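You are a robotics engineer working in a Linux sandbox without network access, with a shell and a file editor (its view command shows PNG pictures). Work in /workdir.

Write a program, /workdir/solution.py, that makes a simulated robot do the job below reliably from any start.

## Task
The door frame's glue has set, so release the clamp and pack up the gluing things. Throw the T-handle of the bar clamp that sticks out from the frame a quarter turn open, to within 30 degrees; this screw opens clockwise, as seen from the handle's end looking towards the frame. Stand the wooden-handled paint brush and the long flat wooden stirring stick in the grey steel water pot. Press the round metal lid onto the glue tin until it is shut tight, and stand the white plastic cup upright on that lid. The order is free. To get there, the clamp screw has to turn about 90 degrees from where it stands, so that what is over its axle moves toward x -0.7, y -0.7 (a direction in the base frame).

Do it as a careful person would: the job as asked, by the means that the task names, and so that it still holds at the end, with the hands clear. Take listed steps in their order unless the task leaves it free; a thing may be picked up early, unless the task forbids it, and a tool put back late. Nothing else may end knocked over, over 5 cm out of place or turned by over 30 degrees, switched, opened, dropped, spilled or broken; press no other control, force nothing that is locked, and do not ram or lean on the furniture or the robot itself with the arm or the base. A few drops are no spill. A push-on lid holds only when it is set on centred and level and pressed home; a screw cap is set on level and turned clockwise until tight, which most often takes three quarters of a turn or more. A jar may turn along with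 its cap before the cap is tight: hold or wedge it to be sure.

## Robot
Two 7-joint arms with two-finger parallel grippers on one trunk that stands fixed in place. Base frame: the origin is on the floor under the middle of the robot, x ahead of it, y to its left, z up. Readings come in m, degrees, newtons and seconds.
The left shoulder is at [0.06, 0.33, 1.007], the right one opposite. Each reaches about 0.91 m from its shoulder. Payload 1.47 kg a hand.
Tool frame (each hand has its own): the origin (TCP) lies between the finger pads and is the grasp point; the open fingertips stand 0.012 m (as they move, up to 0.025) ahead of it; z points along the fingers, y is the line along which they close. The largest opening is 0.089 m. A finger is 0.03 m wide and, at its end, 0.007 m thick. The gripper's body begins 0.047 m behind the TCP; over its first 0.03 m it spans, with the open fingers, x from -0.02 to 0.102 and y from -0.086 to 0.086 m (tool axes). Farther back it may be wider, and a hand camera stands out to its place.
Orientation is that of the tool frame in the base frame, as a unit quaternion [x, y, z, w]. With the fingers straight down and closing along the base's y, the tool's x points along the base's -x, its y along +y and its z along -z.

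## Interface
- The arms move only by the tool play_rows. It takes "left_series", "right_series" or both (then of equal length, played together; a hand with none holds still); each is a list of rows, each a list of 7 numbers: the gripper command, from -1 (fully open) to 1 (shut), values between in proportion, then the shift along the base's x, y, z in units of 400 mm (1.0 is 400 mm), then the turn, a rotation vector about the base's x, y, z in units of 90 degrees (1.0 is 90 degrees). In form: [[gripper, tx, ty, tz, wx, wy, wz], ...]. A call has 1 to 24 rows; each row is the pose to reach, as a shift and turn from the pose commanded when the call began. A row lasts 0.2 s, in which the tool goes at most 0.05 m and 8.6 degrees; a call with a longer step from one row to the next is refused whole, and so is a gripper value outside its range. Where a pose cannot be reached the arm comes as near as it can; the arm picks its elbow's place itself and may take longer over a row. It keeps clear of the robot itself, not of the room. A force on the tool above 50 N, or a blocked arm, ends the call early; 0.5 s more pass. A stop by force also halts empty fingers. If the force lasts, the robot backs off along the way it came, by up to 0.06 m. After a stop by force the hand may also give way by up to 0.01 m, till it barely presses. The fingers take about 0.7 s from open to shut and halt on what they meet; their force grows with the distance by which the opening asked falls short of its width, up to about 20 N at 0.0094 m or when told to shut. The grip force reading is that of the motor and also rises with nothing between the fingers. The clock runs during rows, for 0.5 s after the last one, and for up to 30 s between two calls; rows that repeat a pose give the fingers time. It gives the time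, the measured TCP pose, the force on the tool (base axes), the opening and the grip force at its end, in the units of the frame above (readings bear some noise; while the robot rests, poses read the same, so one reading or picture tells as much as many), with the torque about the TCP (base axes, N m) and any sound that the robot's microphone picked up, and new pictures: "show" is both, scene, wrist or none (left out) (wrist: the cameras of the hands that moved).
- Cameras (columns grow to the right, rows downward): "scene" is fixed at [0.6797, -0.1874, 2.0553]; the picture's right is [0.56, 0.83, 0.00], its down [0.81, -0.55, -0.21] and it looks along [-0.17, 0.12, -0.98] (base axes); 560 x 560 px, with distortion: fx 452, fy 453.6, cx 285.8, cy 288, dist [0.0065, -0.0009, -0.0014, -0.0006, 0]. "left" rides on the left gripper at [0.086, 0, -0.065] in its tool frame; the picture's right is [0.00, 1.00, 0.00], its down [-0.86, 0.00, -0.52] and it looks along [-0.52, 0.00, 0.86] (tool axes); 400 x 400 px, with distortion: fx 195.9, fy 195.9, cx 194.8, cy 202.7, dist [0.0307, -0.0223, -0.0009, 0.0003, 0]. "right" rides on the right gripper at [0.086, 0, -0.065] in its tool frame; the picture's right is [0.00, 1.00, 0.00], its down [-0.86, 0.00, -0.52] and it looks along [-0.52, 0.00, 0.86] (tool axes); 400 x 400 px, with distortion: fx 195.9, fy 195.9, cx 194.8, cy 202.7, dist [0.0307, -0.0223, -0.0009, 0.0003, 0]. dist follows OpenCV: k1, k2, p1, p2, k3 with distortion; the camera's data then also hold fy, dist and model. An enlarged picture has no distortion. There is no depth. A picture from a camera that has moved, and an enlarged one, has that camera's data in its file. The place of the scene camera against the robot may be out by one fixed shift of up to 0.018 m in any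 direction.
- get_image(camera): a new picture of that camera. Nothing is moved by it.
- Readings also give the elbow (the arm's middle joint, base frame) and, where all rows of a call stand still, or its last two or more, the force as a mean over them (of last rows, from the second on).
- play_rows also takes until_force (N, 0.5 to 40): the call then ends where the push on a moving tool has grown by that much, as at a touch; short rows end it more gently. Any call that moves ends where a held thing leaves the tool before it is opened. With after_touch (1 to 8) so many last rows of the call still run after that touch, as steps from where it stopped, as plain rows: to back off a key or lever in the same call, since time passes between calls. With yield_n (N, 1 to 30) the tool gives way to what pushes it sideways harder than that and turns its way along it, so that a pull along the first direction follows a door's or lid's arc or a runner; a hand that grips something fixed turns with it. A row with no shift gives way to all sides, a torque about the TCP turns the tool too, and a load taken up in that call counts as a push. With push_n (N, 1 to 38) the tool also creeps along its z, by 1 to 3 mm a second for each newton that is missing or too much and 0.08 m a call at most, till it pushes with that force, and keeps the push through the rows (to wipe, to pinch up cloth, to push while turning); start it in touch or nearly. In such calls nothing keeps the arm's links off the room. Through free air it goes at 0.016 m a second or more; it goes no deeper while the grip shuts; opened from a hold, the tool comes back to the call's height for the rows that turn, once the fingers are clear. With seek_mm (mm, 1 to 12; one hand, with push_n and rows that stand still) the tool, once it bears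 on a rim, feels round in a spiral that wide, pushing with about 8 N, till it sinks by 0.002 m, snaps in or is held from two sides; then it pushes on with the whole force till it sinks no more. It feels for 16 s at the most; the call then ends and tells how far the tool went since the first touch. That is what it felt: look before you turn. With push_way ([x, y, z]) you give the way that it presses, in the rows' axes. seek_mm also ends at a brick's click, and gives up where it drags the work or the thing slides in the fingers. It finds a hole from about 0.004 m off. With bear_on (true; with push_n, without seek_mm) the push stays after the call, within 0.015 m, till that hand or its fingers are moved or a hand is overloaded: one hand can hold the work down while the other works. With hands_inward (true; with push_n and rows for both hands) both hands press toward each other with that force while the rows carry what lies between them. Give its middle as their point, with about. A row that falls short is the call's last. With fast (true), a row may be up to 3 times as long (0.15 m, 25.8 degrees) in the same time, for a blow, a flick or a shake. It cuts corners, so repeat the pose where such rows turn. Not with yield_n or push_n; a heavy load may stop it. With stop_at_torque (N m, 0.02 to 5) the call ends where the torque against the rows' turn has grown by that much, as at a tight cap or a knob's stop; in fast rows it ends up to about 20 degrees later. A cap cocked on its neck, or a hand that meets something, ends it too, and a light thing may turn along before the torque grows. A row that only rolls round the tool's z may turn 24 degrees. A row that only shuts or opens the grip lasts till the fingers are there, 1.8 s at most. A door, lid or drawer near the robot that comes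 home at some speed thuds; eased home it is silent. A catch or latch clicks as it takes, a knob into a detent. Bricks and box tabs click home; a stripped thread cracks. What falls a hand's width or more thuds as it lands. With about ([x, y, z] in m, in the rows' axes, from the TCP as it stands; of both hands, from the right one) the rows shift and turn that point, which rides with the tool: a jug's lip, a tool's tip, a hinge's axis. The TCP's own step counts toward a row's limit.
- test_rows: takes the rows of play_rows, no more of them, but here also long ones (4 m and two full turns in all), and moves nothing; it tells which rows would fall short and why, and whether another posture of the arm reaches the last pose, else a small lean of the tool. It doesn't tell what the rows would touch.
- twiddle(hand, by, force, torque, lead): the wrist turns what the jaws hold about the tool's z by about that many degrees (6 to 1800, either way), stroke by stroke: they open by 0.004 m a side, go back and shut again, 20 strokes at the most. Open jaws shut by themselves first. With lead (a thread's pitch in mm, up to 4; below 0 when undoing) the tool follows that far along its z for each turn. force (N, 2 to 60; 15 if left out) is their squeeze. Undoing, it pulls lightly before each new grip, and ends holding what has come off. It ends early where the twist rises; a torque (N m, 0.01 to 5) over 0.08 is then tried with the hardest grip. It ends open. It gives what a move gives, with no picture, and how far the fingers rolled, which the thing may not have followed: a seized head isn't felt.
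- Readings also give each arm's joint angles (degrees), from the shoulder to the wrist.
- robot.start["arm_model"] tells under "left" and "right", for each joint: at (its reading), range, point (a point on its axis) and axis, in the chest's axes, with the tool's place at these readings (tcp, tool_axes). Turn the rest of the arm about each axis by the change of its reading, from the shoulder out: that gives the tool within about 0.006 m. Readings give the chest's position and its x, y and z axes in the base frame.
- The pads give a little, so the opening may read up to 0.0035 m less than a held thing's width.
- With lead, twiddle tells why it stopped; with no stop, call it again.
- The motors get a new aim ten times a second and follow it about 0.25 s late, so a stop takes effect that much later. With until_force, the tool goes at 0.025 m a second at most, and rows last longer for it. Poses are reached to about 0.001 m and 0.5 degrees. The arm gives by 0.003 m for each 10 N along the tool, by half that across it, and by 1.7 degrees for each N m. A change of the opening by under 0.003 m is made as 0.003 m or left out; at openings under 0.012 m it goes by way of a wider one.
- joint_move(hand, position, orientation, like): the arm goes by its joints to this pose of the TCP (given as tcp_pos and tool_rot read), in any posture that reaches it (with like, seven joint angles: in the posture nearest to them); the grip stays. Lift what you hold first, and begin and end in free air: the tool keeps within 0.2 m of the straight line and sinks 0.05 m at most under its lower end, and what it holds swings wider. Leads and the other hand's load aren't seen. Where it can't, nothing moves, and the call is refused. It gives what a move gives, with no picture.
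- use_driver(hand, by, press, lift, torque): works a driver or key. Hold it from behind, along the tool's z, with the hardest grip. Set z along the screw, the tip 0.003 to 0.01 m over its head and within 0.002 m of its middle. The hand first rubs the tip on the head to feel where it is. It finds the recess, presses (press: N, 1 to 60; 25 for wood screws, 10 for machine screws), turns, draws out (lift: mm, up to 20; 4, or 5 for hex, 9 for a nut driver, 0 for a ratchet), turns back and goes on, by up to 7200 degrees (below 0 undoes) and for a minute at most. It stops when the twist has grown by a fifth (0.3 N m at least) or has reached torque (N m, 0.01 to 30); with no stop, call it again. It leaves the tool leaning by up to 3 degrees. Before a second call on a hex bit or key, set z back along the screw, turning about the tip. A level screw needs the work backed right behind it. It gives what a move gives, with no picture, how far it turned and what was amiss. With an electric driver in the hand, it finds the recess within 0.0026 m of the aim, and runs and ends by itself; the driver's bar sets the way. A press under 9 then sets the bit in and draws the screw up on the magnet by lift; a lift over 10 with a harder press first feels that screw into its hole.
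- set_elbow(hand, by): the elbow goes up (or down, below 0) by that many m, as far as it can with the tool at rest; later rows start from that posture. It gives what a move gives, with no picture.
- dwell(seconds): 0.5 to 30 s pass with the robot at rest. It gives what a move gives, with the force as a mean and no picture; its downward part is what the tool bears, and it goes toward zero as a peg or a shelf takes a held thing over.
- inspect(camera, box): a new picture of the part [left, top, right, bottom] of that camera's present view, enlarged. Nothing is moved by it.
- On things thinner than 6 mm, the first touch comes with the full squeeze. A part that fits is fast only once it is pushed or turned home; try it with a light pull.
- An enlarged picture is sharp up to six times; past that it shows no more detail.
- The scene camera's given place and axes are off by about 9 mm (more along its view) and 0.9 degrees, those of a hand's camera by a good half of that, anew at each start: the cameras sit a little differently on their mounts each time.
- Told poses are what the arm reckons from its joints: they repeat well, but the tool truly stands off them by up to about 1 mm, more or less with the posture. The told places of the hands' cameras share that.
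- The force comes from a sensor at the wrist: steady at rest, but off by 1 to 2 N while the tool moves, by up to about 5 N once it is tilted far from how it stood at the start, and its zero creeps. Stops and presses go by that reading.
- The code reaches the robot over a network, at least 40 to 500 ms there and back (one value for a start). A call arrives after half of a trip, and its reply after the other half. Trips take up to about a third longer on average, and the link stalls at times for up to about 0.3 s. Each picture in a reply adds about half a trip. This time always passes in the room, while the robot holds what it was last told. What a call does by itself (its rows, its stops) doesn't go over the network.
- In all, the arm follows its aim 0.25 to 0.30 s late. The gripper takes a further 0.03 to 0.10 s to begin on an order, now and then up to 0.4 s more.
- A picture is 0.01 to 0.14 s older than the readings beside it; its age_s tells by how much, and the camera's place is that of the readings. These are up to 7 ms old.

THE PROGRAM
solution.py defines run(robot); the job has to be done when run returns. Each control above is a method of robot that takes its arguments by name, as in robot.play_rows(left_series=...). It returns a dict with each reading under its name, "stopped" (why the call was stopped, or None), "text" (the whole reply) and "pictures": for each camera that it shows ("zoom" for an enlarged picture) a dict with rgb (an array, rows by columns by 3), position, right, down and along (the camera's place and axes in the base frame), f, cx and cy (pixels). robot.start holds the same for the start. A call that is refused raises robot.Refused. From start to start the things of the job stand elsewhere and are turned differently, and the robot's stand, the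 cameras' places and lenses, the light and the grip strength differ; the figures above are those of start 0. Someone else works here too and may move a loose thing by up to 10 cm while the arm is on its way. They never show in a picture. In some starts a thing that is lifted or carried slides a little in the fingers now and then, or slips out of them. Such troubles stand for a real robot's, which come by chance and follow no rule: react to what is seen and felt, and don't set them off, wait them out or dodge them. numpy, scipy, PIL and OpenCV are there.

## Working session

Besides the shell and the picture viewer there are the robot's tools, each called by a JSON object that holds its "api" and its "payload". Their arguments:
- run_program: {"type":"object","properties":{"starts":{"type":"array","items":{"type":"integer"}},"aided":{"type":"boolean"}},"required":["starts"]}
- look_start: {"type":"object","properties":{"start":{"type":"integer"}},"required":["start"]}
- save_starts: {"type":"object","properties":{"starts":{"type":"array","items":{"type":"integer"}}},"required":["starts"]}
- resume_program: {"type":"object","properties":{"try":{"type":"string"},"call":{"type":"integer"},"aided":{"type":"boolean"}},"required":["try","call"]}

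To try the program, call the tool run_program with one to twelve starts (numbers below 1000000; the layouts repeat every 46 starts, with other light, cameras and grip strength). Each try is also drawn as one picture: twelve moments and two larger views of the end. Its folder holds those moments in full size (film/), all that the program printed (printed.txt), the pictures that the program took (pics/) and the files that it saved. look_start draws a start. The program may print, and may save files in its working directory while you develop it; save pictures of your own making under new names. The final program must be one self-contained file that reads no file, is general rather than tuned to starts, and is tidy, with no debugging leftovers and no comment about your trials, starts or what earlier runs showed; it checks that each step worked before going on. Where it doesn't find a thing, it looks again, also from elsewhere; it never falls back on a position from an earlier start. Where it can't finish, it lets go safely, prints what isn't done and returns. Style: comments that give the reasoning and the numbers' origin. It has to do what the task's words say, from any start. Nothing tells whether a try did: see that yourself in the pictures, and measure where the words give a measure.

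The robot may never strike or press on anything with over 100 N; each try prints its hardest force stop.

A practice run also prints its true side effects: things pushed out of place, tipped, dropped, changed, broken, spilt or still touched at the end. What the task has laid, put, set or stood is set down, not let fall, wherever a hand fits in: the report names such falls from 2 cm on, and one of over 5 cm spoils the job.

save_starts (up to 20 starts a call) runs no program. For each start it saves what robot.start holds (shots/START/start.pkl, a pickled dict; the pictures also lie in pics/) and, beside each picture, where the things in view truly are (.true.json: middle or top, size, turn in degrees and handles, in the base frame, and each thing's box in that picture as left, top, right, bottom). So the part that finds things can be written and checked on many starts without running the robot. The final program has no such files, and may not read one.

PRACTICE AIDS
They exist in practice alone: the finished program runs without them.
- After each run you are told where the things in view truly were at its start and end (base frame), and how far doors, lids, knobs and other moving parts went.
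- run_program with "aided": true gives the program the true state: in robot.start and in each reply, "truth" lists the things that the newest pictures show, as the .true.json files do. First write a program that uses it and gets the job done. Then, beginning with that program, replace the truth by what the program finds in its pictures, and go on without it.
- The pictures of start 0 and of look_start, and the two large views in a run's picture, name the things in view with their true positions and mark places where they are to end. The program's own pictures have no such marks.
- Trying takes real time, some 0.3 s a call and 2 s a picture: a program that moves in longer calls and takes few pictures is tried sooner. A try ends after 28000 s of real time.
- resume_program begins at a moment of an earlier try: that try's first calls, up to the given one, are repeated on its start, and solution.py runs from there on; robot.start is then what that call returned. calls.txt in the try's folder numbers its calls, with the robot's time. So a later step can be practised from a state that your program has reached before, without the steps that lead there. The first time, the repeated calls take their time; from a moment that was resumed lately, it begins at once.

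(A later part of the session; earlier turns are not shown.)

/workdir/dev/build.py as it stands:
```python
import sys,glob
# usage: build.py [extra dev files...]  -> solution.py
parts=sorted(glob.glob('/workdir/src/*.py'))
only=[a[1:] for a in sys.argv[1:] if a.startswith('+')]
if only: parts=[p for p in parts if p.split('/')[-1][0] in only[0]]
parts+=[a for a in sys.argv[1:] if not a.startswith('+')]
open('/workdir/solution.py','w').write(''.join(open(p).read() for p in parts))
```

```bash
cd /workdir && cat src/d1_see.py
```

```text
# ------------------------------------------------------------------- finding shapes in pictures

# Pictures are read as three logarithmic tones: lightness, red over green, and green over blue.
# Steps in these do not change with a camera's brightness or colour cast.  Each kind of edge is
# the weights that make a clear step from outside to inside count 1; EITHER ignores the sign.
LIGHTER, DARKER, WOOD, ORANGE, WHITE, EITHER = range(6)
KINDS = np.array([[5, 0, 0], [-5, 0, 0], [2, 5, 4], [0, 10, 1], [2, -8, 0], [4, 10, 8]], np.float32)


def strength(kind, step):
    return np.sqrt(step ** 2 @ KINDS[kind] ** 2) if kind == EITHER else step @ KINDS[kind]


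def edge(kind, corners, spacing, radius=0.0, half_height=0.0):
    """Pieces of an edge through the corners (x, y, z), which has the inside on its left.

    A rounded edge is given by its axis and radius, an upright side by its middle and half height.
    Each row holds a piece's place, direction, kind, radius and half height.
    """
    corners = np.array(corners, float)
    run = np.concatenate([[0.0], np.cumsum(np.linalg.norm(np.diff(corners, axis=0), axis=1))])
    cuts = np.linspace(0.0, run[-1], max(round(run[-1] / spacing), 1) + 1)
    ends = np.column_stack([np.interp(cuts, run, column) for column in corners.T])
    return np.hstack([(ends[1:] + ends[:-1]) / 2, unit(np.diff(ends, axis=0)),
                      np.tile([kind, radius, half_height], (len(ends) - 1, 1))])


def ring(kind, radius, count=48):
    return edge(kind, [radius * flat(azimuth) for azimuth in range(0, 361, 2)], 2 * np.pi * radius / count)


def mirrored(*edges):
    """The edges together with their mirror images in the thing's long axis."""
    half = np.vstack(edges)
    return np.vstack([half, half * [1, -1, 1, -1, 1, -1, 1, 1, 1]])


def lying_cup():
    """The cup's sides along x, and the discs of its base and its rim, which are 0.03 and 0.039 in radius."""
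    def short(x, y, way):
        return (np.array([x, y, 0.0]) + np.outer([-0.001, 0.001], way)) @ turn([0, CUP_SLOPE, 0])
    sides = [edge(WHITE, short(x, 0, [-1, 0, 0]), 1, 0.0354 + 0.12 * x) for x in np.linspace(-0.032, 0.032, 10)]
    discs = [edge(WHITE, short(0.038 * end, share * radius, [0, end, 0]), 1, 0.0, radius * np.sqrt(1 - share ** 2))
             for end, radius in ((-1, 0.03), (1, 0.039)) for share in np.linspace(0.1, 0.8, 5)]
    return mirrored(*sides, *discs)


@dataclass
class Shape:
    """A thing's outline in its own frame, as pieces of edges."""
    pieces: np.ndarray
    cell: float             # of the grid on which it is searched for
    symmetry: float         # it looks the same after a turn by this angle; 0 for a round thing
    sure: float             # a fit in which this share of the outline is seen is the thing
    shade: tuple = ()       # a kind of step, an inner and an outer circle (radius, height), and its limits there
    shown: float = 0.6      # with less than this share in view, the hidden rest counts against it
    slope: float = 0.0      # its upright sides lean back by this angle

    @property
    def kinds(self):
        return self.pieces[:, 6].astype(int)

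    @property
    def extent(self):
        return np.hypot(self.pieces[:, 0], self.pieces[:, 1]).max() + self.pieces[:, 7].max()

    def seen_from(self, eye):
        """The points of the outline as it appears from there, and their outward normals."""
        points, tangents, (radius, half_height) = self.pieces[:, :3], self.pieces[:, 3:6], self.pieces[:, 7:].T
        normals, up = np.cross(tangents, eye - points), turn([0, -self.slope, 0]) @ UP
        radius = radius * (1 + 0.5 * radius ** 2 / np.sum(normals ** 2, 1))     # from close by it looks thicker
        normals = unit(normals)
        return points + radius[:, None] * normals + np.outer(half_height * np.sign(normals @ up), up), normals


# The outlines' sizes are read off rectified, enlarged pictures of the things.
SHAPES = {
    # The frame's origin is the stile's outer corner; the rail joins 0.12 to 0.26 along it.
    "frame": Shape(np.vstack([
        edge(ORANGE, [(*corner, -0.0215) for corner in corners], 0.02, 0.0, 0.0215)
        for corners in ([(0.5, 0), (0, 0)], [(0, 0), (0, -0.06)],
                        [(0.12, -0.16), (0.12, -0.45)], [(0.26, -0.45), (0.26, -0.15)],
                        [(0.28, -STILE_WIDTH), (0.5, -STILE_WIDTH)])]), 0.008, 360, 0.4),
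    # The handle's origin is its hub: cross bar, its end, hub, the hub's two faces, screw.
    "handle": Shape(mirrored(
        edge(EITHER, [(0, 0.016, 0), (0, 0.073, 0)], 0.005, BAR_RADIUS),
        edge(EITHER, [(0, 0.073, 0), (0, 0.016, 0)], 0.005, BAR_RADIUS),
        edge(EITHER, [(0.004, BAR_HALF, 0), (-0.004, BAR_HALF, 0)], 0.002, 0.0, 0.004),
        edge(EITHER, [(0.018, 0, 0), (0.009, 0, 0)], 0.004, 0.011),
        edge(EITHER, [(-0.009, 0, 0), (-0.018, 0, 0)], 0.004, 0.011),
        edge(EITHER, [(-0.018, 0.007, 0), (-0.018, 0, 0)], 0.003, 0.0, 0.009),
        edge(EITHER, [(0.068, 0, 0), (0.024, 0, 0)], 0.008, 0.0055)), 0.0025, 360, 0.6),
    # Round things differ in the size of their rims, and in how light they are inside.
    "lid": Shape(np.vstack([ring(EITHER, LID_RADIUS), ring(DARKER, 0.045)]), 0.002, 0, 0.55,
                 (LIGHTER, (0.03, 0), (0.05, 0), -2.0, 2.5)),
    "tin": Shape(np.vstack([ring(DARKER, 0.048), ring(LIGHTER, 0.0595, 24)]), 0.002, 0, 0.55,
                 (DARKER, (0.035, 0), (0.05, 0), 1.5, np.inf)),
    "cup": Shape(np.vstack([ring(DARKER, 0.0373), ring(LIGHTER, 0.039)]), 0.002, 0, 0.52,
                 (LIGHTER, (0.036, 0), (0.065, 0), -0.25, np.inf)),
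    "pot": Shape(ring(DARKER, 0.0347), 0.0015, 0, 0.7, (DARKER, (0.028, 0), (0.055, 0), -0.5, np.inf)),
    # Wooden blocks have much the same outline as a fallen cup, but stand out by 1.3 at most, and it by 1.9.
    "fallen cup": Shape(lying_cup(), 0.003, 360, 0.7, (WHITE, (0.015, 0.03), (0.085, 0), 1.5, np.inf), 0.7, CUP_SLOPE),
    "upturned cup": Shape(ring(LIGHTER, 0.0316), 0.002, 0, 0.7, (WHITE, (0.015, 0), (0.085, 0), 1.5, np.inf)),
    # The brush: handle, the ferrule's two ends and its side, bristles.
    "brush": Shape(mirrored(
        edge(WOOD, [(x, y, -0.0085) for x, y in (
            (0.015, 0.0185), (0.003, 0.0168), (-0.012, 0.0113), (-0.022, 0.0066), (-0.032, 0.0045), (-0.042, 0.005),
            (-0.057, 0.0073), (-0.08, 0.0098), (-0.094, 0.009), (-0.105, 0.0055), (-0.109, 0.0))], 0.006, 0.006),
        edge(ORANGE, [(0.015, 0, -0.001), (0.015, 0.02, -0.001)], 0.006),
        edge(DARKER, [(0.052, 0.022, -0.001), (0.052, 0, -0.001)], 0.006),
        edge(EITHER, [(0.052, 0.0195, -0.0085), (0.016, 0.0195, -0.0085)], 0.009, 0.006),
        edge(DARKER, [(0.106, 0.0215, -0.0085), (0.056, 0.021, -0.0085)], 0.01, 0.005)), 0.003, 360, 0.55),
    # On its narrow side the brush slopes by 6 degrees, to rest on its handle's end: bristles, handle
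    # from the shoulder back, and the ferrule's two ends on top, which tell it from the stick.
    "fallen brush": Shape(mirrored(
        edge(DARKER, [(x, 0, 0.108 * x - 0.026) for x in (0.104, 0.056)], 0.006, 0.008, 0.02),
        *(edge(WOOD, [(x, 0, 0.108 * x - 0.026) for x in ends], 0.009, 0.0065, half_height) for ends, half_height in (
            ((0.012, 0.0), 0.015), ((0.0, -0.018), 0.009), ((-0.018, -0.06), 0.005), ((-0.06, -0.096), 0.009))),
        edge(ORANGE, [(0.015, 0, -0.0005), (0.015, 0.005, -0.0005)], 0.001),
        edge(DARKER, [(0.051, 0.005, 0.0035), (0.051, 0, 0.0035)], 0.001)), 0.003, 360, 0.6),
    # The stick tapers to a point.  Its sides may be lit or in shade, so their upper half is counted.
    "stick": Shape(mirrored(
        edge(WOOD, [(0.149, 0.001, -0.002), (0.144, 0.005, -0.002), (0.112, 0.0092, -0.002)], 0.005, 0.0, 0.002),
        edge(WOOD, [(0.112, 0.0092, -0.002), (-0.147, 0.0104, -0.002)], 0.009, 0.0, 0.002),
        edge(WOOD, [(-0.15, 0.006, -0.002), (-0.15, 0, -0.002)], 0.002, 0.0, 0.002)), 0.003, 180, 0.7),
    # On its edge it rises above its origin, which stays where its face would be.
    "fallen stick": Shape(mirrored(
        edge(WOOD, [(0.147, 0.004, 0.0025), (0.12, 0.004, 0.0025)], 0.009, 0.0, 0.006),
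        edge(WOOD, [(0.12, 0.004, 0.0025), (-0.147, 0.004, 0.0025)], 0.009, 0.0, 0.0095)), 0.003, 180, 0.7)}


def outlines(name, thing):
    """The shapes that a thing may show.  Whether the stick is on its edge is left for the fingers to tell."""
    if name == "stick":
        return [SHAPES["stick"], SHAPES["fallen stick"]]
    return [SHAPES[f"{thing.state} {name}".strip()]]


def best_fit(fits):
    return max(fits, key=lambda fit: fit[1])


def twist(amounts):
    """The pose that is a shift (m) and a turn (radians) away."""
    return pose(amounts[:3], Rotation.from_rotvec(amounts[3:]).as_matrix())


def onto(eye, point, height):
    """Where the line of sight through the point is at this height."""
    return eye + (point - eye) * (height - eye[..., 2:]) / (point - eye)[..., 2:]


def level_grid(centre, offsets):
    """Points on a level square around the centre: x grows with the columns, y with the rows."""
    return centre + np.stack(np.meshgrid(offsets, offsets, 0.0), -1)[:, :, 0]


class Picture:
    """A picture with its camera, set right by what is known of the mount's error."""

    def __init__(self, camera, data, mount, balls=NO_LOAD):
        self.camera, self.balls = camera, balls
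        self.told = pose(data["position"], np.column_stack([data["right"], data["down"], data["along"]]))
        self.set_right(mount)
        self.focus = np.array([data["f"], data.get("fy", data["f"])])
        self.middle = np.array([data["cx"], data["cy"]])
        self.distortion, self.size = data.get("dist", np.zeros(5)), len(data["rgb"])
        # The 10 keep the grain of dark parts from passing for colour.
        red, green, blue = np.log(data["rgb"].astype(np.float32) + 10).transpose(2, 0, 1)
        self.tones = np.dstack([(red + green + blue) / 3, red - green, green - blue])
        # What the robot's own parts (balls in the base frame) hide is unknown.
        pixels = np.stack(np.meshgrid(*[np.arange(self.size)] * 2), -1)
        rays = unit(np.dstack([(pixels - self.middle) / self.focus, np.ones(pixels.shape[:2])]))
        for centre, radius in zip((balls[:, :3] - self.eye) @ self.pose[:3, :3], balls[:, 3]):
            if np.linalg.norm(centre) > 1.5 * radius:
                self.tones[rays @ centre > np.sqrt(centre @ centre - radius ** 2)] = np.nan

    def set_right(self, mount):
        self.pose = self.told @ twist(mount)
        self.eye = self.pose[:3, 3]

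    def project(self, points):
        local = (points - self.eye) @ self.pose[:3, :3]
        x, y = np.moveaxis(local[..., :2] / np.maximum(local[..., 2:], 1e-3), -1, 0).clip(-1.6, 1.6)
        (k1, k2, p1, p2, k3), square = self.distortion, x * x + y * y
        grow = 1 + square * (k1 + square * (k2 + square * k3))
        bent = np.stack([x * grow + 2 * p1 * x * y + p2 * (square + 2 * x * x),
                         y * grow + 2 * p2 * x * y + p1 * (square + 2 * y * y)], -1)
        return bent * self.focus + self.middle

    def pixel_at(self, point):
        """The size of a pixel there."""
        return max((point - self.eye) @ self.pose[:3, 2], 0.05) / self.focus[0]

    def tones_at(self, points):
        """The tones at a two-dimensional array of points; NaN where they are out of view."""
        return cv2.remap(self.tones, self.project(points).astype(np.float32), None, cv2.INTER_LINEAR,
                         borderValue=(np.nan,) * 3)

    def plan(self, centre, cells, cell):
        """The level plane around the centre as a map, so many cells each way."""
        tones = self.tones_at(level_grid(centre, (np.arange(-2 * cells, 2 * cells + 2) - 0.5) * cell / 2))
        return cv2.resize(tones, None, fx=0.5, fy=0.5, interpolation=cv2.INTER_AREA)

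    def search(self, shape, centre, reach, azimuths, count, allowed=None):
        """The likeliest places for the shape to lie, within reach of the centre and at its height.

        allowed(places) tells where it can be at all.  Of equal places the more central one wins.
        """
        cells, margin = int(reach / shape.cell), int(shape.extent / shape.cell) + 2
        plan = self.plan(centre, cells + margin, shape.cell)
        slope_y, slope_x = (2 * slope for slope in np.gradient(plan, axis=(0, 1)))

        @lru_cache(None)
        def edges(kind, azimuth):
            """How much each cell looks like an edge that faces that way; one out of view is a third."""
            cos, sin, _ = flat(azimuth).astype(np.float32)
            clear = (strength(kind, -slope_x * cos - slope_y * sin)
                     - 0.7 * np.abs(strength(kind, slope_x * sin - slope_y * cos))).clip(0, 1)
            clear = np.nan_to_num(clear, nan=0.3).astype(np.float32)
            return (clear + cv2.dilate(clear, np.ones((3, 3)))) / 2

        size = 2 * cells + 1
        scores = np.zeros((len(azimuths), size, size), np.float32)
        for score, azimuth in zip(scores, azimuths):
            axes = turn(azimuth * UP)
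            points, normals = (each @ axes.T for each in shape.seen_from((self.eye - centre) @ axes))
            indices = np.round(onto(self.eye - centre, points, 0.0) / shape.cell).astype(int) + margin
            for kind, (x, y, _), normal in zip(shape.kinds, indices, normals):
                x, y = np.clip([x, y], 0, 2 * margin)
                score += edges(kind, 15 * round(bearing(normal) / 15))[y:y + size, x:x + size]
        places, found = level_grid(centre, np.arange(-cells, cells + 1) * shape.cell), []
        best = scores.max(0) * (1 - 0.1 * np.linalg.norm(places - centre, axis=-1))
        if allowed:
            best *= allowed(places)
        while len(found) < count and best.max() > 0:
            y, x = np.unravel_index(best.argmax(), best.shape)
            found.append(Thing(places[y, x], azimuths[scores[:, y, x].argmax()]))
            cv2.circle(best, (int(x), int(y)), int(0.3 * margin) + 1, 0, -1)
        return found

    def fit(self, shape, guess, freedom, reach):
        """Move the shape from the guess onto the picture's edges, which are sought within reach.

        Each row of freedom is a likely error of the guess, as a twist in the shape's frame.
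        Returns the pose, and the share of the outline that is seen there.
        """
        amounts, pixel = np.zeros(len(freedom)), max(self.pixel_at(guess[:3, 3]), 0.0005)
        fine = max(pixel, 0.0008)       # the outlines are no truer than this
        for reach in (max(reach, 3 * fine), 3 * fine):
            placed = guess @ twist(amounts @ freedom)
            points, normals = shape.seen_from(apply(np.linalg.inv(placed), self.eye[None])[0])
            offsets = np.arange(-int(4 * reach / pixel) - 4, int(4 * reach / pixel) + 5) * pixel / 4
            lines = points[:, None] + offsets[:, None] * normals[:, None]
            tones = np.mean([self.tones_at(apply(placed, lines + aside * fine * shape.pieces[:, None, 3:6]))
                             for aside in (-2, -1, 0, 1, 2)], 0)
            steps = np.array([strength(kind, line[:-8] - line[8:]) for kind, line in zip(shape.kinds, tones)])
            known = np.isfinite(steps)
            steps, offsets = np.nan_to_num(steps), offsets[4:-4]
            # The logarithm would shift an edge toward its dark side, so it is undone to place it.
            plain = steps * np.nan_to_num(np.exp((tones[:, :-8, 0] + tones[:, 8:, 0]) / 2))
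            peaks = steps.clip(0, 1) * (plain >= cv2.dilate(plain, np.ones((1, 9))))
            peaks[:, [0, -1]] = 0
            # Each piece is drawn to the peaks in a window that narrows as the pieces come to agree.
            rates, before = np.hstack([normals, np.cross(points, normals)]) @ freedom.T, amounts
            for window in np.geomspace(reach / 2, 0.7 * fine, 12):
                misses = offsets - (rates @ (amounts - before))[:, None]
                pulls = peaks ** 2 * np.exp(-0.5 * (misses / window) ** 2)
                trust = 1 / (pulls.sum(1) + 0.2) / window ** 2
                amounts = amounts + np.linalg.solve(
                    rates.T * (trust * pulls.sum(1)) @ rates + np.eye(len(amounts)),
                    rates.T @ (trust * (pulls * misses).sum(1)) - amounts)
        seen = (peaks * np.exp(-0.5 * (misses / fine) ** 4)).max(1)
        in_view = (known | (np.abs(misses) > fine)).all(1)
        return guess @ twist(amounts @ freedom), seen[in_view].sum() / max(in_view.sum(), shape.shown * len(seen))

    def fit_lying(self, shape, thing):
        """Fit a thing that lies at a known height; the camera may be a little nearer or farther."""
        sight = (thing.place - self.eye) @ thing.pose[:3, :3]
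        freedom = np.diag([0.01, 0.01, 0.0, 0.0, 0.0, 0.05 * bool(shape.symmetry)])
        freedom[2, :3] = 0.003 * unit(sight) + 0.015 * sight
        placed, score = self.fit(shape, thing.pose, freedom, 2.5 * shape.cell)
        if shape.shade:
            kind, *circles, low, high = shape.shade
            circles = [[radius * flat(azimuth) + height * UP for azimuth in range(0, 360, 10)]
                       for radius, height in circles]
            steps = strength(kind, np.subtract(*self.tones_at(apply(placed, np.array(circles)))))
            score *= np.isfinite(steps).any() and low < np.nanmedian(steps) < high
        azimuth = thing.azimuth + wrap(bearing(placed[:3, 0]) - thing.azimuth)
        return replace(thing, place=onto(self.eye, placed[:3, 3], thing.place[2]), azimuth=azimuth), score

    def fit_stick(self, shape, thing):
        """The stick's long sides fit anywhere along it, so its ends are sought in the tones on its line.

        Something light beside it can mislead this, so the guess competes.  Either end may be the pointed one.
        """
        thing, runs = self.fit_lying(shape, thing)[0], np.arange(-0.3, 0.3, 0.002)
        line = thing.place + np.outer(runs, thing.along)
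        left, middle, right = self.tones_at(np.array([line + aside * thing.across for aside in (0.02, 0.0, -0.02)]))
        # It has to stand out from both sides; from one alone, the bench does so beside a gap between boards.
        wood = np.minimum(strength(WOOD, middle - left), strength(WOOD, middle - right))
        wood = np.nan_to_num(wood.clip(0, 1) - 0.5)
        covered = np.convolve(wood, np.ones(round(shape.extent / 0.001)), "same")
        place = line[np.argmax(covered - 20 * np.abs(runs))]        # with both ends hidden it stays put
        return best_fit(self.fit_lying(shape, Thing(middle, thing.azimuth + flip))
                        for middle, flip in product((place, thing.place), (0, 180)))
```

```bash
cd /workdir && cat src/d2_eyes.py
```

```text
# ---------------------------------------------------------------------- looking for the things

THICKNESS = {"tin": TIN_TOP - BENCH, "lid": LID_THICK, "cup": CUP_HEIGHT, "pot": POT_TOP - BENCH,
             "brush": 0.017, "stick": 0.008}
# How far a camera may sit off its told mount, by the robot's specification: shifts (m) and turns
# (radians) in its own axes.
MOUNT_SPREADS = {"scene": np.array([0.015, 0.015, 0.02, 0.012, 0.012, 0.012]),
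                 "left": np.array([0.004, 0.004, 0.005, 0.007, 0.007, 0.007]),
                 "right": np.array([0.004, 0.004, 0.005, 0.007, 0.007, 0.007])}


def bench_solids(frame):
    """The bench and the door frame on it, from the stile's outer corner and the way that it runs."""
    def block(along, outward, top):
        centre = frame.place + np.mean(along) * frame.along + np.mean(outward) * frame.across
        return Solid(centre, top, 0.0, frame.azimuth, (np.ptp(along) / 2, np.ptp(outward) / 2))
    return {"bench": block((-1.0, 2.0), (-1.5, BENCH_MARGIN), BENCH),
            "stile": block((0.0, 2.0), (-STILE_WIDTH, 0.0), FRAME),
            "rail": block((0.12, 0.27), (-1.0, -STILE_WIDTH), FRAME),
            "clamp": block((0.18, 0.23), (0.0, 0.35), 0.86),
            "wall": block((-2.0, 2.0), (1.5, 2.0), 2.5), "shelf": block((-2.0, -1.2), (-2.0, 2.0), 2.5)}


class Eyes:
    """Where the things were last seen, and what has been learnt about the cameras.

    Looks are taken with an arm's hand camera, or with the scene camera where no arm is given.
    """

    def __init__(self, robot, arms):
        self.robot, self.arms, self.things = robot, arms, {}
        self.mounts = {camera: np.zeros(6) for camera in MOUNT_SPREADS}
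        self.sightings = []

    def picture(self, arm=None):
        camera = arm.side if arm else "scene"
        if arm:
            balls = np.vstack([finger_balls(arm.width), HAND_BALLS[:6]])
            balls = np.column_stack([apply(arm.pose, balls[:, :3]), balls[:, 3]])
        else:
            balls = np.vstack([np.column_stack(each.chain.balls(each.posture, each.width)) for each in self.arms])
        return Picture(camera, self.robot.get_image(camera=camera)["pictures"][camera], self.mounts[camera], balls)

    def enlarge(self, picture, place, extent):
        """A new picture of the part around the place, if that is much smaller than the whole."""
        corners = picture.project(place + 1.2 * extent * np.array([flat(azimuth) for azimuth in range(0, 360, 45)]))
        half = max(np.ptp(corners, axis=0).max() / 2, picture.size / 12)      # sharp up to six times
        if half > picture.size / 2.6:
            return picture
        middle = corners.mean(0).clip(half, picture.size - half)
        reply = self.robot.inspect(camera=picture.camera, box=[int(each) for each in (*middle - half, *middle + half)])
        return Picture(picture.camera, reply["pictures"]["zoom"], self.mounts[picture.camera], picture.balls)

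    def confirm(self, name, picture, guesses):
        """Fit the guesses and note the best that is surely the thing; gives its score, or else 0.

        A coarse picture is enlarged for this.
        """
        best, best_score, fit = None, 0.0, Picture.fit_stick if name == "stick" else Picture.fit_lying
        if name == "cup" and "pot" in self.things:      # seen at a slant, the pot's rim can pass for the cup's
            guesses = [guess for guess in guesses if apart(guess.place, self.things["pot"].place) > 0.05]
        fits = [best_fit(picture.fit_lying(shape, guess) for shape in outlines(name, guess)) for guess in guesses]
        for thing, score in sorted(fits, key=lambda each: -each[1])[:3]:
            shape = outlines(name, thing)[0]
            if score > 0.5 * shape.sure and best_score < shape.sure + 0.12:
                coarse = score < shape.sure or picture.pixel_at(thing.place) > 0.0013
                close = self.enlarge(picture, thing.place, shape.extent) if coarse else picture
                thing, score = best_fit(fit(close, each, thing) for each in outlines(name, thing))
                if score >= max(best_score, shape.sure):
                    best, best_score = thing, score
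        if best:
            self.things[name] = best
            sight = (best.place - picture.eye) @ picture.pose[:3, :3]
            self.sightings.append((name, picture.camera, picture.told, sight, best.place[2]))
        return best_score

    def region(self, name):
        """The middle and the reach of where a thing can be; all are near the frame's corner."""
        if name == "frame":
            return np.array([0.45, 0.0, FRAME]), 0.65
        frame = self.things["frame"]
        if name == "handle":
            return at_height(frame.place + 0.2 * frame.along + 0.42 * frame.across, AXLE), 0.1
        return at_height(frame.place - 0.17 * frame.along - 0.3 * frame.across, BENCH), 0.45

    def support(self, places, name):
        """The height of what a thing with its middle at these places would rest on."""
        solids = [bench_solids(self.things["frame"])[part] for part in ("bench", "stile", "rail")]
        under = self.things.get({"lid": "tin", "cup": "lid"}.get(name))
        if under and under.place[2] > TIN_TOP - 0.01:       # the open tin would not bear the cup
            solids.append(Solid(under.place, TIN_TOP if name == "lid" else LID_SHUT, TIN_RADIUS))
        return np.max([solid.top * (solid.distance(places * [1, 1, 0]) == 0) for solid in solids], 0)

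    def sweep(self, name, picture, centre, reach, state=""):
        """Guesses for a thing within reach of the centre, on whatever it may rest there."""
        shape, thickness = SHAPES[f"{state} {name}".strip()], CUP_AXIS if state == "fallen" else THICKNESS[name]
        grid, guesses = level_grid(centre, np.arange(-reach, reach, 0.02)), []
        supports = self.support(grid, name)
        for height in np.unique(supports[supports > 0]):
            low, high = grid[supports == height].min(0), grid[supports == height].max(0)
            guesses += picture.search(shape, at_height((low + high) / 2, height + thickness),
                                      (high - low).max() / 2 + 0.02, np.arange(0, shape.symmetry or 1, 3),
                                      4 if height == BENCH else 2, lambda places: self.support(places, name) == height)
        return [replace(guess, state=state) for guess in guesses]

    def find(self, name, picture):
        """Search all of the picture where the thing can be."""
        shape, (centre, reach) = SHAPES[name], self.region(name)
        if name == "frame":
            return self.confirm(name, picture, picture.search(shape, centre, reach, np.arange(0, 360, 2), 2))
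        if name == "handle":
            azimuths = self.things["frame"].azimuth - 90 + np.array([-2, 0, 2])
            return self.confirm(name, picture, picture.search(shape, centre, reach, azimuths, 3))
        guesses = self.sweep(name, picture, centre, reach)
        if name in ("brush", "stick"):      # on its edge it scores over 0.8, and other thin things up to 0.7
            shape, height = SHAPES[f"fallen {name}"], ON_EDGE if name == "brush" else BENCH + THICKNESS[name]
            raised = picture.search(shape, at_height(centre, height), reach, np.arange(0, shape.symmetry, 3), 4)
            guesses += [replace(each, state="fallen") for each in raised if picture.fit_lying(shape, each)[1] > 0.8]
        score = self.confirm(name, picture, guesses)
        if score or name != "cup" or name not in self.things:
            return score
        # A fallen cup's outline changes much with the line of sight, so it is sought patch by patch.
        guesses = self.sweep(name, picture, centre, reach, "upturned")
        for patch in level_grid(centre, np.arange(0.08 - reach, reach, 0.15)).reshape(-1, 3):
            guesses += self.sweep(name, picture, patch, 0.08, "fallen")
        # Seen at a slant of 50 degrees or more, a standing cup has the same outline.
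        return self.confirm(name, picture, [each for each in guesses if unit(picture.eye - each.place)[2] > 0.72])

    def follow(self, name, picture, reach=0.13):
        """Search near where the thing was, at the same height; someone may have moved it by 0.1."""
        last = self.things[name]
        shapes = outlines(name, last)
        azimuths = last.azimuth + (np.arange(-45, 46, 3) if shapes[0].symmetry else np.zeros(1))
        guesses = [replace(each, state=last.state) for shape in shapes
                   for each in picture.search(shape, last.place, reach, azimuths, 3)]
        if name == "stick":     # from close by both ends may be hidden; then it has not moved lengthwise
            guesses = [replace(each, place=each.place + ((last.place - each.place) @ each.along) * each.along)
                       for each in guesses]
        return self.confirm(name, picture, [last] + guesses)

    def unmoved(self, name, picture):
        """Whether a thing that may be mostly hidden by the robot shows where it was."""
        last = self.things[name]
        seen, score = best_fit(picture.fit_lying(replace(shape, shown=0.2), last) for shape in outlines(name, last))
        return score >= SHAPES[name].sure and apart(seen.place, last.place) < 0.008

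    def look(self, arm, name):
        """The thing as the hand's camera sees it now, or else the scene camera."""
        last, picture = self.things[name], self.picture(arm)
        if not (self.follow(name, picture) or self.unmoved(name, picture) or self.follow(name, self.picture())):
            raise Trouble(f"the {name} is not where it was")
        seen = self.things[name]
        if name == "stick":     # which end is the pointed one is better seen from afar
            seen.azimuth = last.azimuth + wrap(2 * (seen.azimuth - last.azimuth)) / 2
        return seen

    def moved(self, name):
        """Whether the scene camera sees that a thing has been moved.  If not, the closer look stands."""
        last, scene = self.things[name], self.picture()
        there = self.unmoved(name, self.enlarge(scene, last.place, SHAPES[name].extent))
        # Where the arm hides it, the tin's lower rim can pass for a lid, but scores under 0.6.
        if not there and self.follow(name, scene) > 0.66 and apart(self.things[name].place, last.place) > 0.015:
            return True
        self.things[name] = last
        return False

    def calibrate(self):
        """Work out how the cameras really sit, from things that were seen from several sides.

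        The mounts are set so that all lines of sight to one thing meet at its known height.
        """
        sightings = [each for each in self.sightings if not SHAPES[each[0]].symmetry]
        names, spreads = sorted({each[0] for each in sightings}), np.concatenate(list(MOUNT_SPREADS.values()))

        def mounts(values):
            return dict(zip(MOUNT_SPREADS, (values[:len(spreads)] * spreads).reshape(-1, 6)))

        def misses(values):
            result, twists = [values[:len(spreads)]], mounts(values)
            places = dict(zip(names, values[len(spreads):].reshape(-1, 2)))
            for name, camera, told, sight, height in sightings:
                eye, point = apply(told @ twist(twists[camera]), np.array([np.zeros(3), sight]))
                result.append((onto(eye, point, height) - self.things[name].place)[:2] / 0.0005 - places[name])
            return np.concatenate(result)
        values = np.zeros(len(spreads) + 2 * len(names))
        for loss in ("soft_l1", "cauchy"):      # the last ignores a thing that was moved meanwhile
            values = least_squares(misses, values, loss=loss, f_scale=2.0).x
        self.mounts = mounts(values)

    def bar_angle(self, arm):
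        """How far the T-handle has turned from level, as both the hand's and the scene camera see it."""
        handle, shape, angles = self.things["handle"], SHAPES["handle"], np.arange(-40, 140, 6)
        freedom = np.diag([0.003, 0.003, 0.001, 0.03, 0.0, 0.0])
        guesses = [handle.pose @ pose(np.zeros(3), turn([angle, 0, 0])) for angle in angles]
        fits = [[picture.fit(shape, guess, freedom, 0.01) for guess in guesses]
                for picture in (self.picture(arm), self.enlarge(self.picture(), handle.place, 0.11))]
        best = np.sum([[score for _, score in each] for each in fits], 0).argmax()
        placed, score = best_fit(each[best] for each in fits)
        if score < shape.sure:
            raise Trouble("the clamp's handle cannot be made out")
        self.things["handle"] = replace(handle, place=at_height(placed[:3, 3], AXLE))
        return float(angles[best])

    def in_hand(self, arm, name, held, end):
        """A held rod's pose in the hand, where it may have slid or pivoted about the finger pads.

        The camera sees its face, so its distance and its pitch show in how wide it looks.  With
        end -1 the rod is held the other way round.
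        """
        picture, face = self.picture(arm), pose(THICKNESS[name] / 2 * UP, np.eye(3))
        shape = replace(SHAPES[name], pieces=SHAPES[name].pieces * [end, end, 1, end, end, 1, 1, 1, 1])
        shape.pieces[:, 6] = EITHER     # the room behind it is now lighter, now darker
        pads = (np.linalg.inv(held @ face) @ [0, 0, 0.012, 1])[:3] * [1, 0, 0]
        turns = np.array([[0, 0.05, 0], [0, 0, 0.02]])
        slides = np.diag([0.004, 0.001, 0.002, 0.0, 0.0, 0.0])[:3]
        freedom = np.vstack([slides, np.hstack([np.cross(pads, turns), turns])])
        fits = [picture.fit(shape, arm.pose @ held @ face @ twist(pitch * freedom[3]), freedom, 0.004)
                for pitch in (0, -1.5, 1.5, -3, 3)]
        placed, score = best_fit(fits)
        seen = np.linalg.inv(arm.pose) @ placed @ np.linalg.inv(face)
        # The fit's own error puts the rod's foot up to 7 mm off, so less than that is no slip.
        foot = np.array([[shape.extent, 0.0, 0.0]])
        return seen if score > 0.5 and np.linalg.norm(apply(seen, foot) - apply(held, foot)) > 0.007 else held

    def stands(self, name, before, after):
        """Whether a rod stands in the pot, from scene pictures taken before and after it was put there.

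        Each way to lean on the rim is tried: where the rod's upper part would show, the picture
        has to have changed, and to be the colour of wood when set against the bench.
        """
        pot, length = self.things["pot"], 2 * SHAPES[name].extent
        styles = np.array(list(product(range(0, 360, 4), range(3, 31, 3))))
        outward = np.array([flat(azimuth) for azimuth in styles[:, 0]])[:, None]
        lean = np.radians(styles[:, 1])[:, None, None]
        runs = (length - THICKNESS["pot"] - np.linspace(0.02, 0.08, 9))[:, None]
        points = pot.place + 0.026 * outward + runs * (np.sin(lean) * outward + np.cos(lean) * UP)
        bench = np.nanmedian(after.plan(self.region("pot")[0], 20, 0.01), (0, 1))
        tones = after.tones_at(points)
        signs = np.minimum(strength(WOOD, tones - bench), strength(EITHER, tones - before.tones_at(points)))
        return np.nan_to_num(signs).clip(0, 1).mean(1).max() > 0.6

    def clutter(self, picture, known):
        """Solids for whatever else lies on the bench and is not hidden by the known solids.

        Wooden tools and rags are lighter than the bench and at least as warm, a tape measure is
        blue, and a pencil red.
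        """
        cell, cells = 0.004, 140
        centre = self.region("pot")[0] + 0.02 * UP
        places, tones = level_grid(centre, np.arange(-cells, cells + 1) * cell), picture.plan(centre, cells, cell)
        free = (self.support(places, "pot") == BENCH) & np.isfinite(tones[..., 0])
        for height, solid in product(np.arange(BENCH, 1.11, 0.03), known):
            if height < solid.top + 0.02:
                free &= solid.distance(onto(picture.eye, places, height) * [1, 1, 0]) > 0.015
        light, red, yellow = np.moveaxis(tones - np.median(tones[free], 0), -1, 0)
        # For each kind: where it shows, its least width and length in cells, its margin and its height.
        kinds = (((light > 0.35) & (red + yellow > 0.0), 5, 0, 0.007, 0.065),
                 (red + yellow < -0.6, 2, 0, 0.03, 0.065),
                 (red - yellow > 0.17, 1, 10, 0.007, 0.01))
        solids = []
        for odd, thinnest, shortest, radius, height in kinds:
            odd = cv2.morphologyEx((odd & free).astype(np.uint8), cv2.MORPH_OPEN, np.ones((thinnest, thinnest)))
            for outline in cv2.findContours(odd, cv2.RETR_EXTERNAL, cv2.CHAIN_APPROX_SIMPLE)[0]:
                (x, y), sides, azimuth = cv2.minAreaRect(outline)
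                if max(sides) >= shortest:
                    middle, halves = places[round(y), round(x)], cell * np.array(sides) / 2
                    solids.append(Solid(middle, BENCH + height, radius, azimuth, halves))
        return solids
```

```bash
cd /workdir && python3 dev/build.py && awk 'length>120' solution.py | wc -l && python3 -m pyflakes solution.py 2>&1 | head; grep -n "truth\|open(\|pickle\|dbg\|try 0\|start [0-9]" solution.py; wc -l solution.py; rm -rf src_v10; cp -r src src_v10; cp solution.py solution_v10.py
```

```text
0
python3.13: No module named pyflakes
2050 solution.py
```

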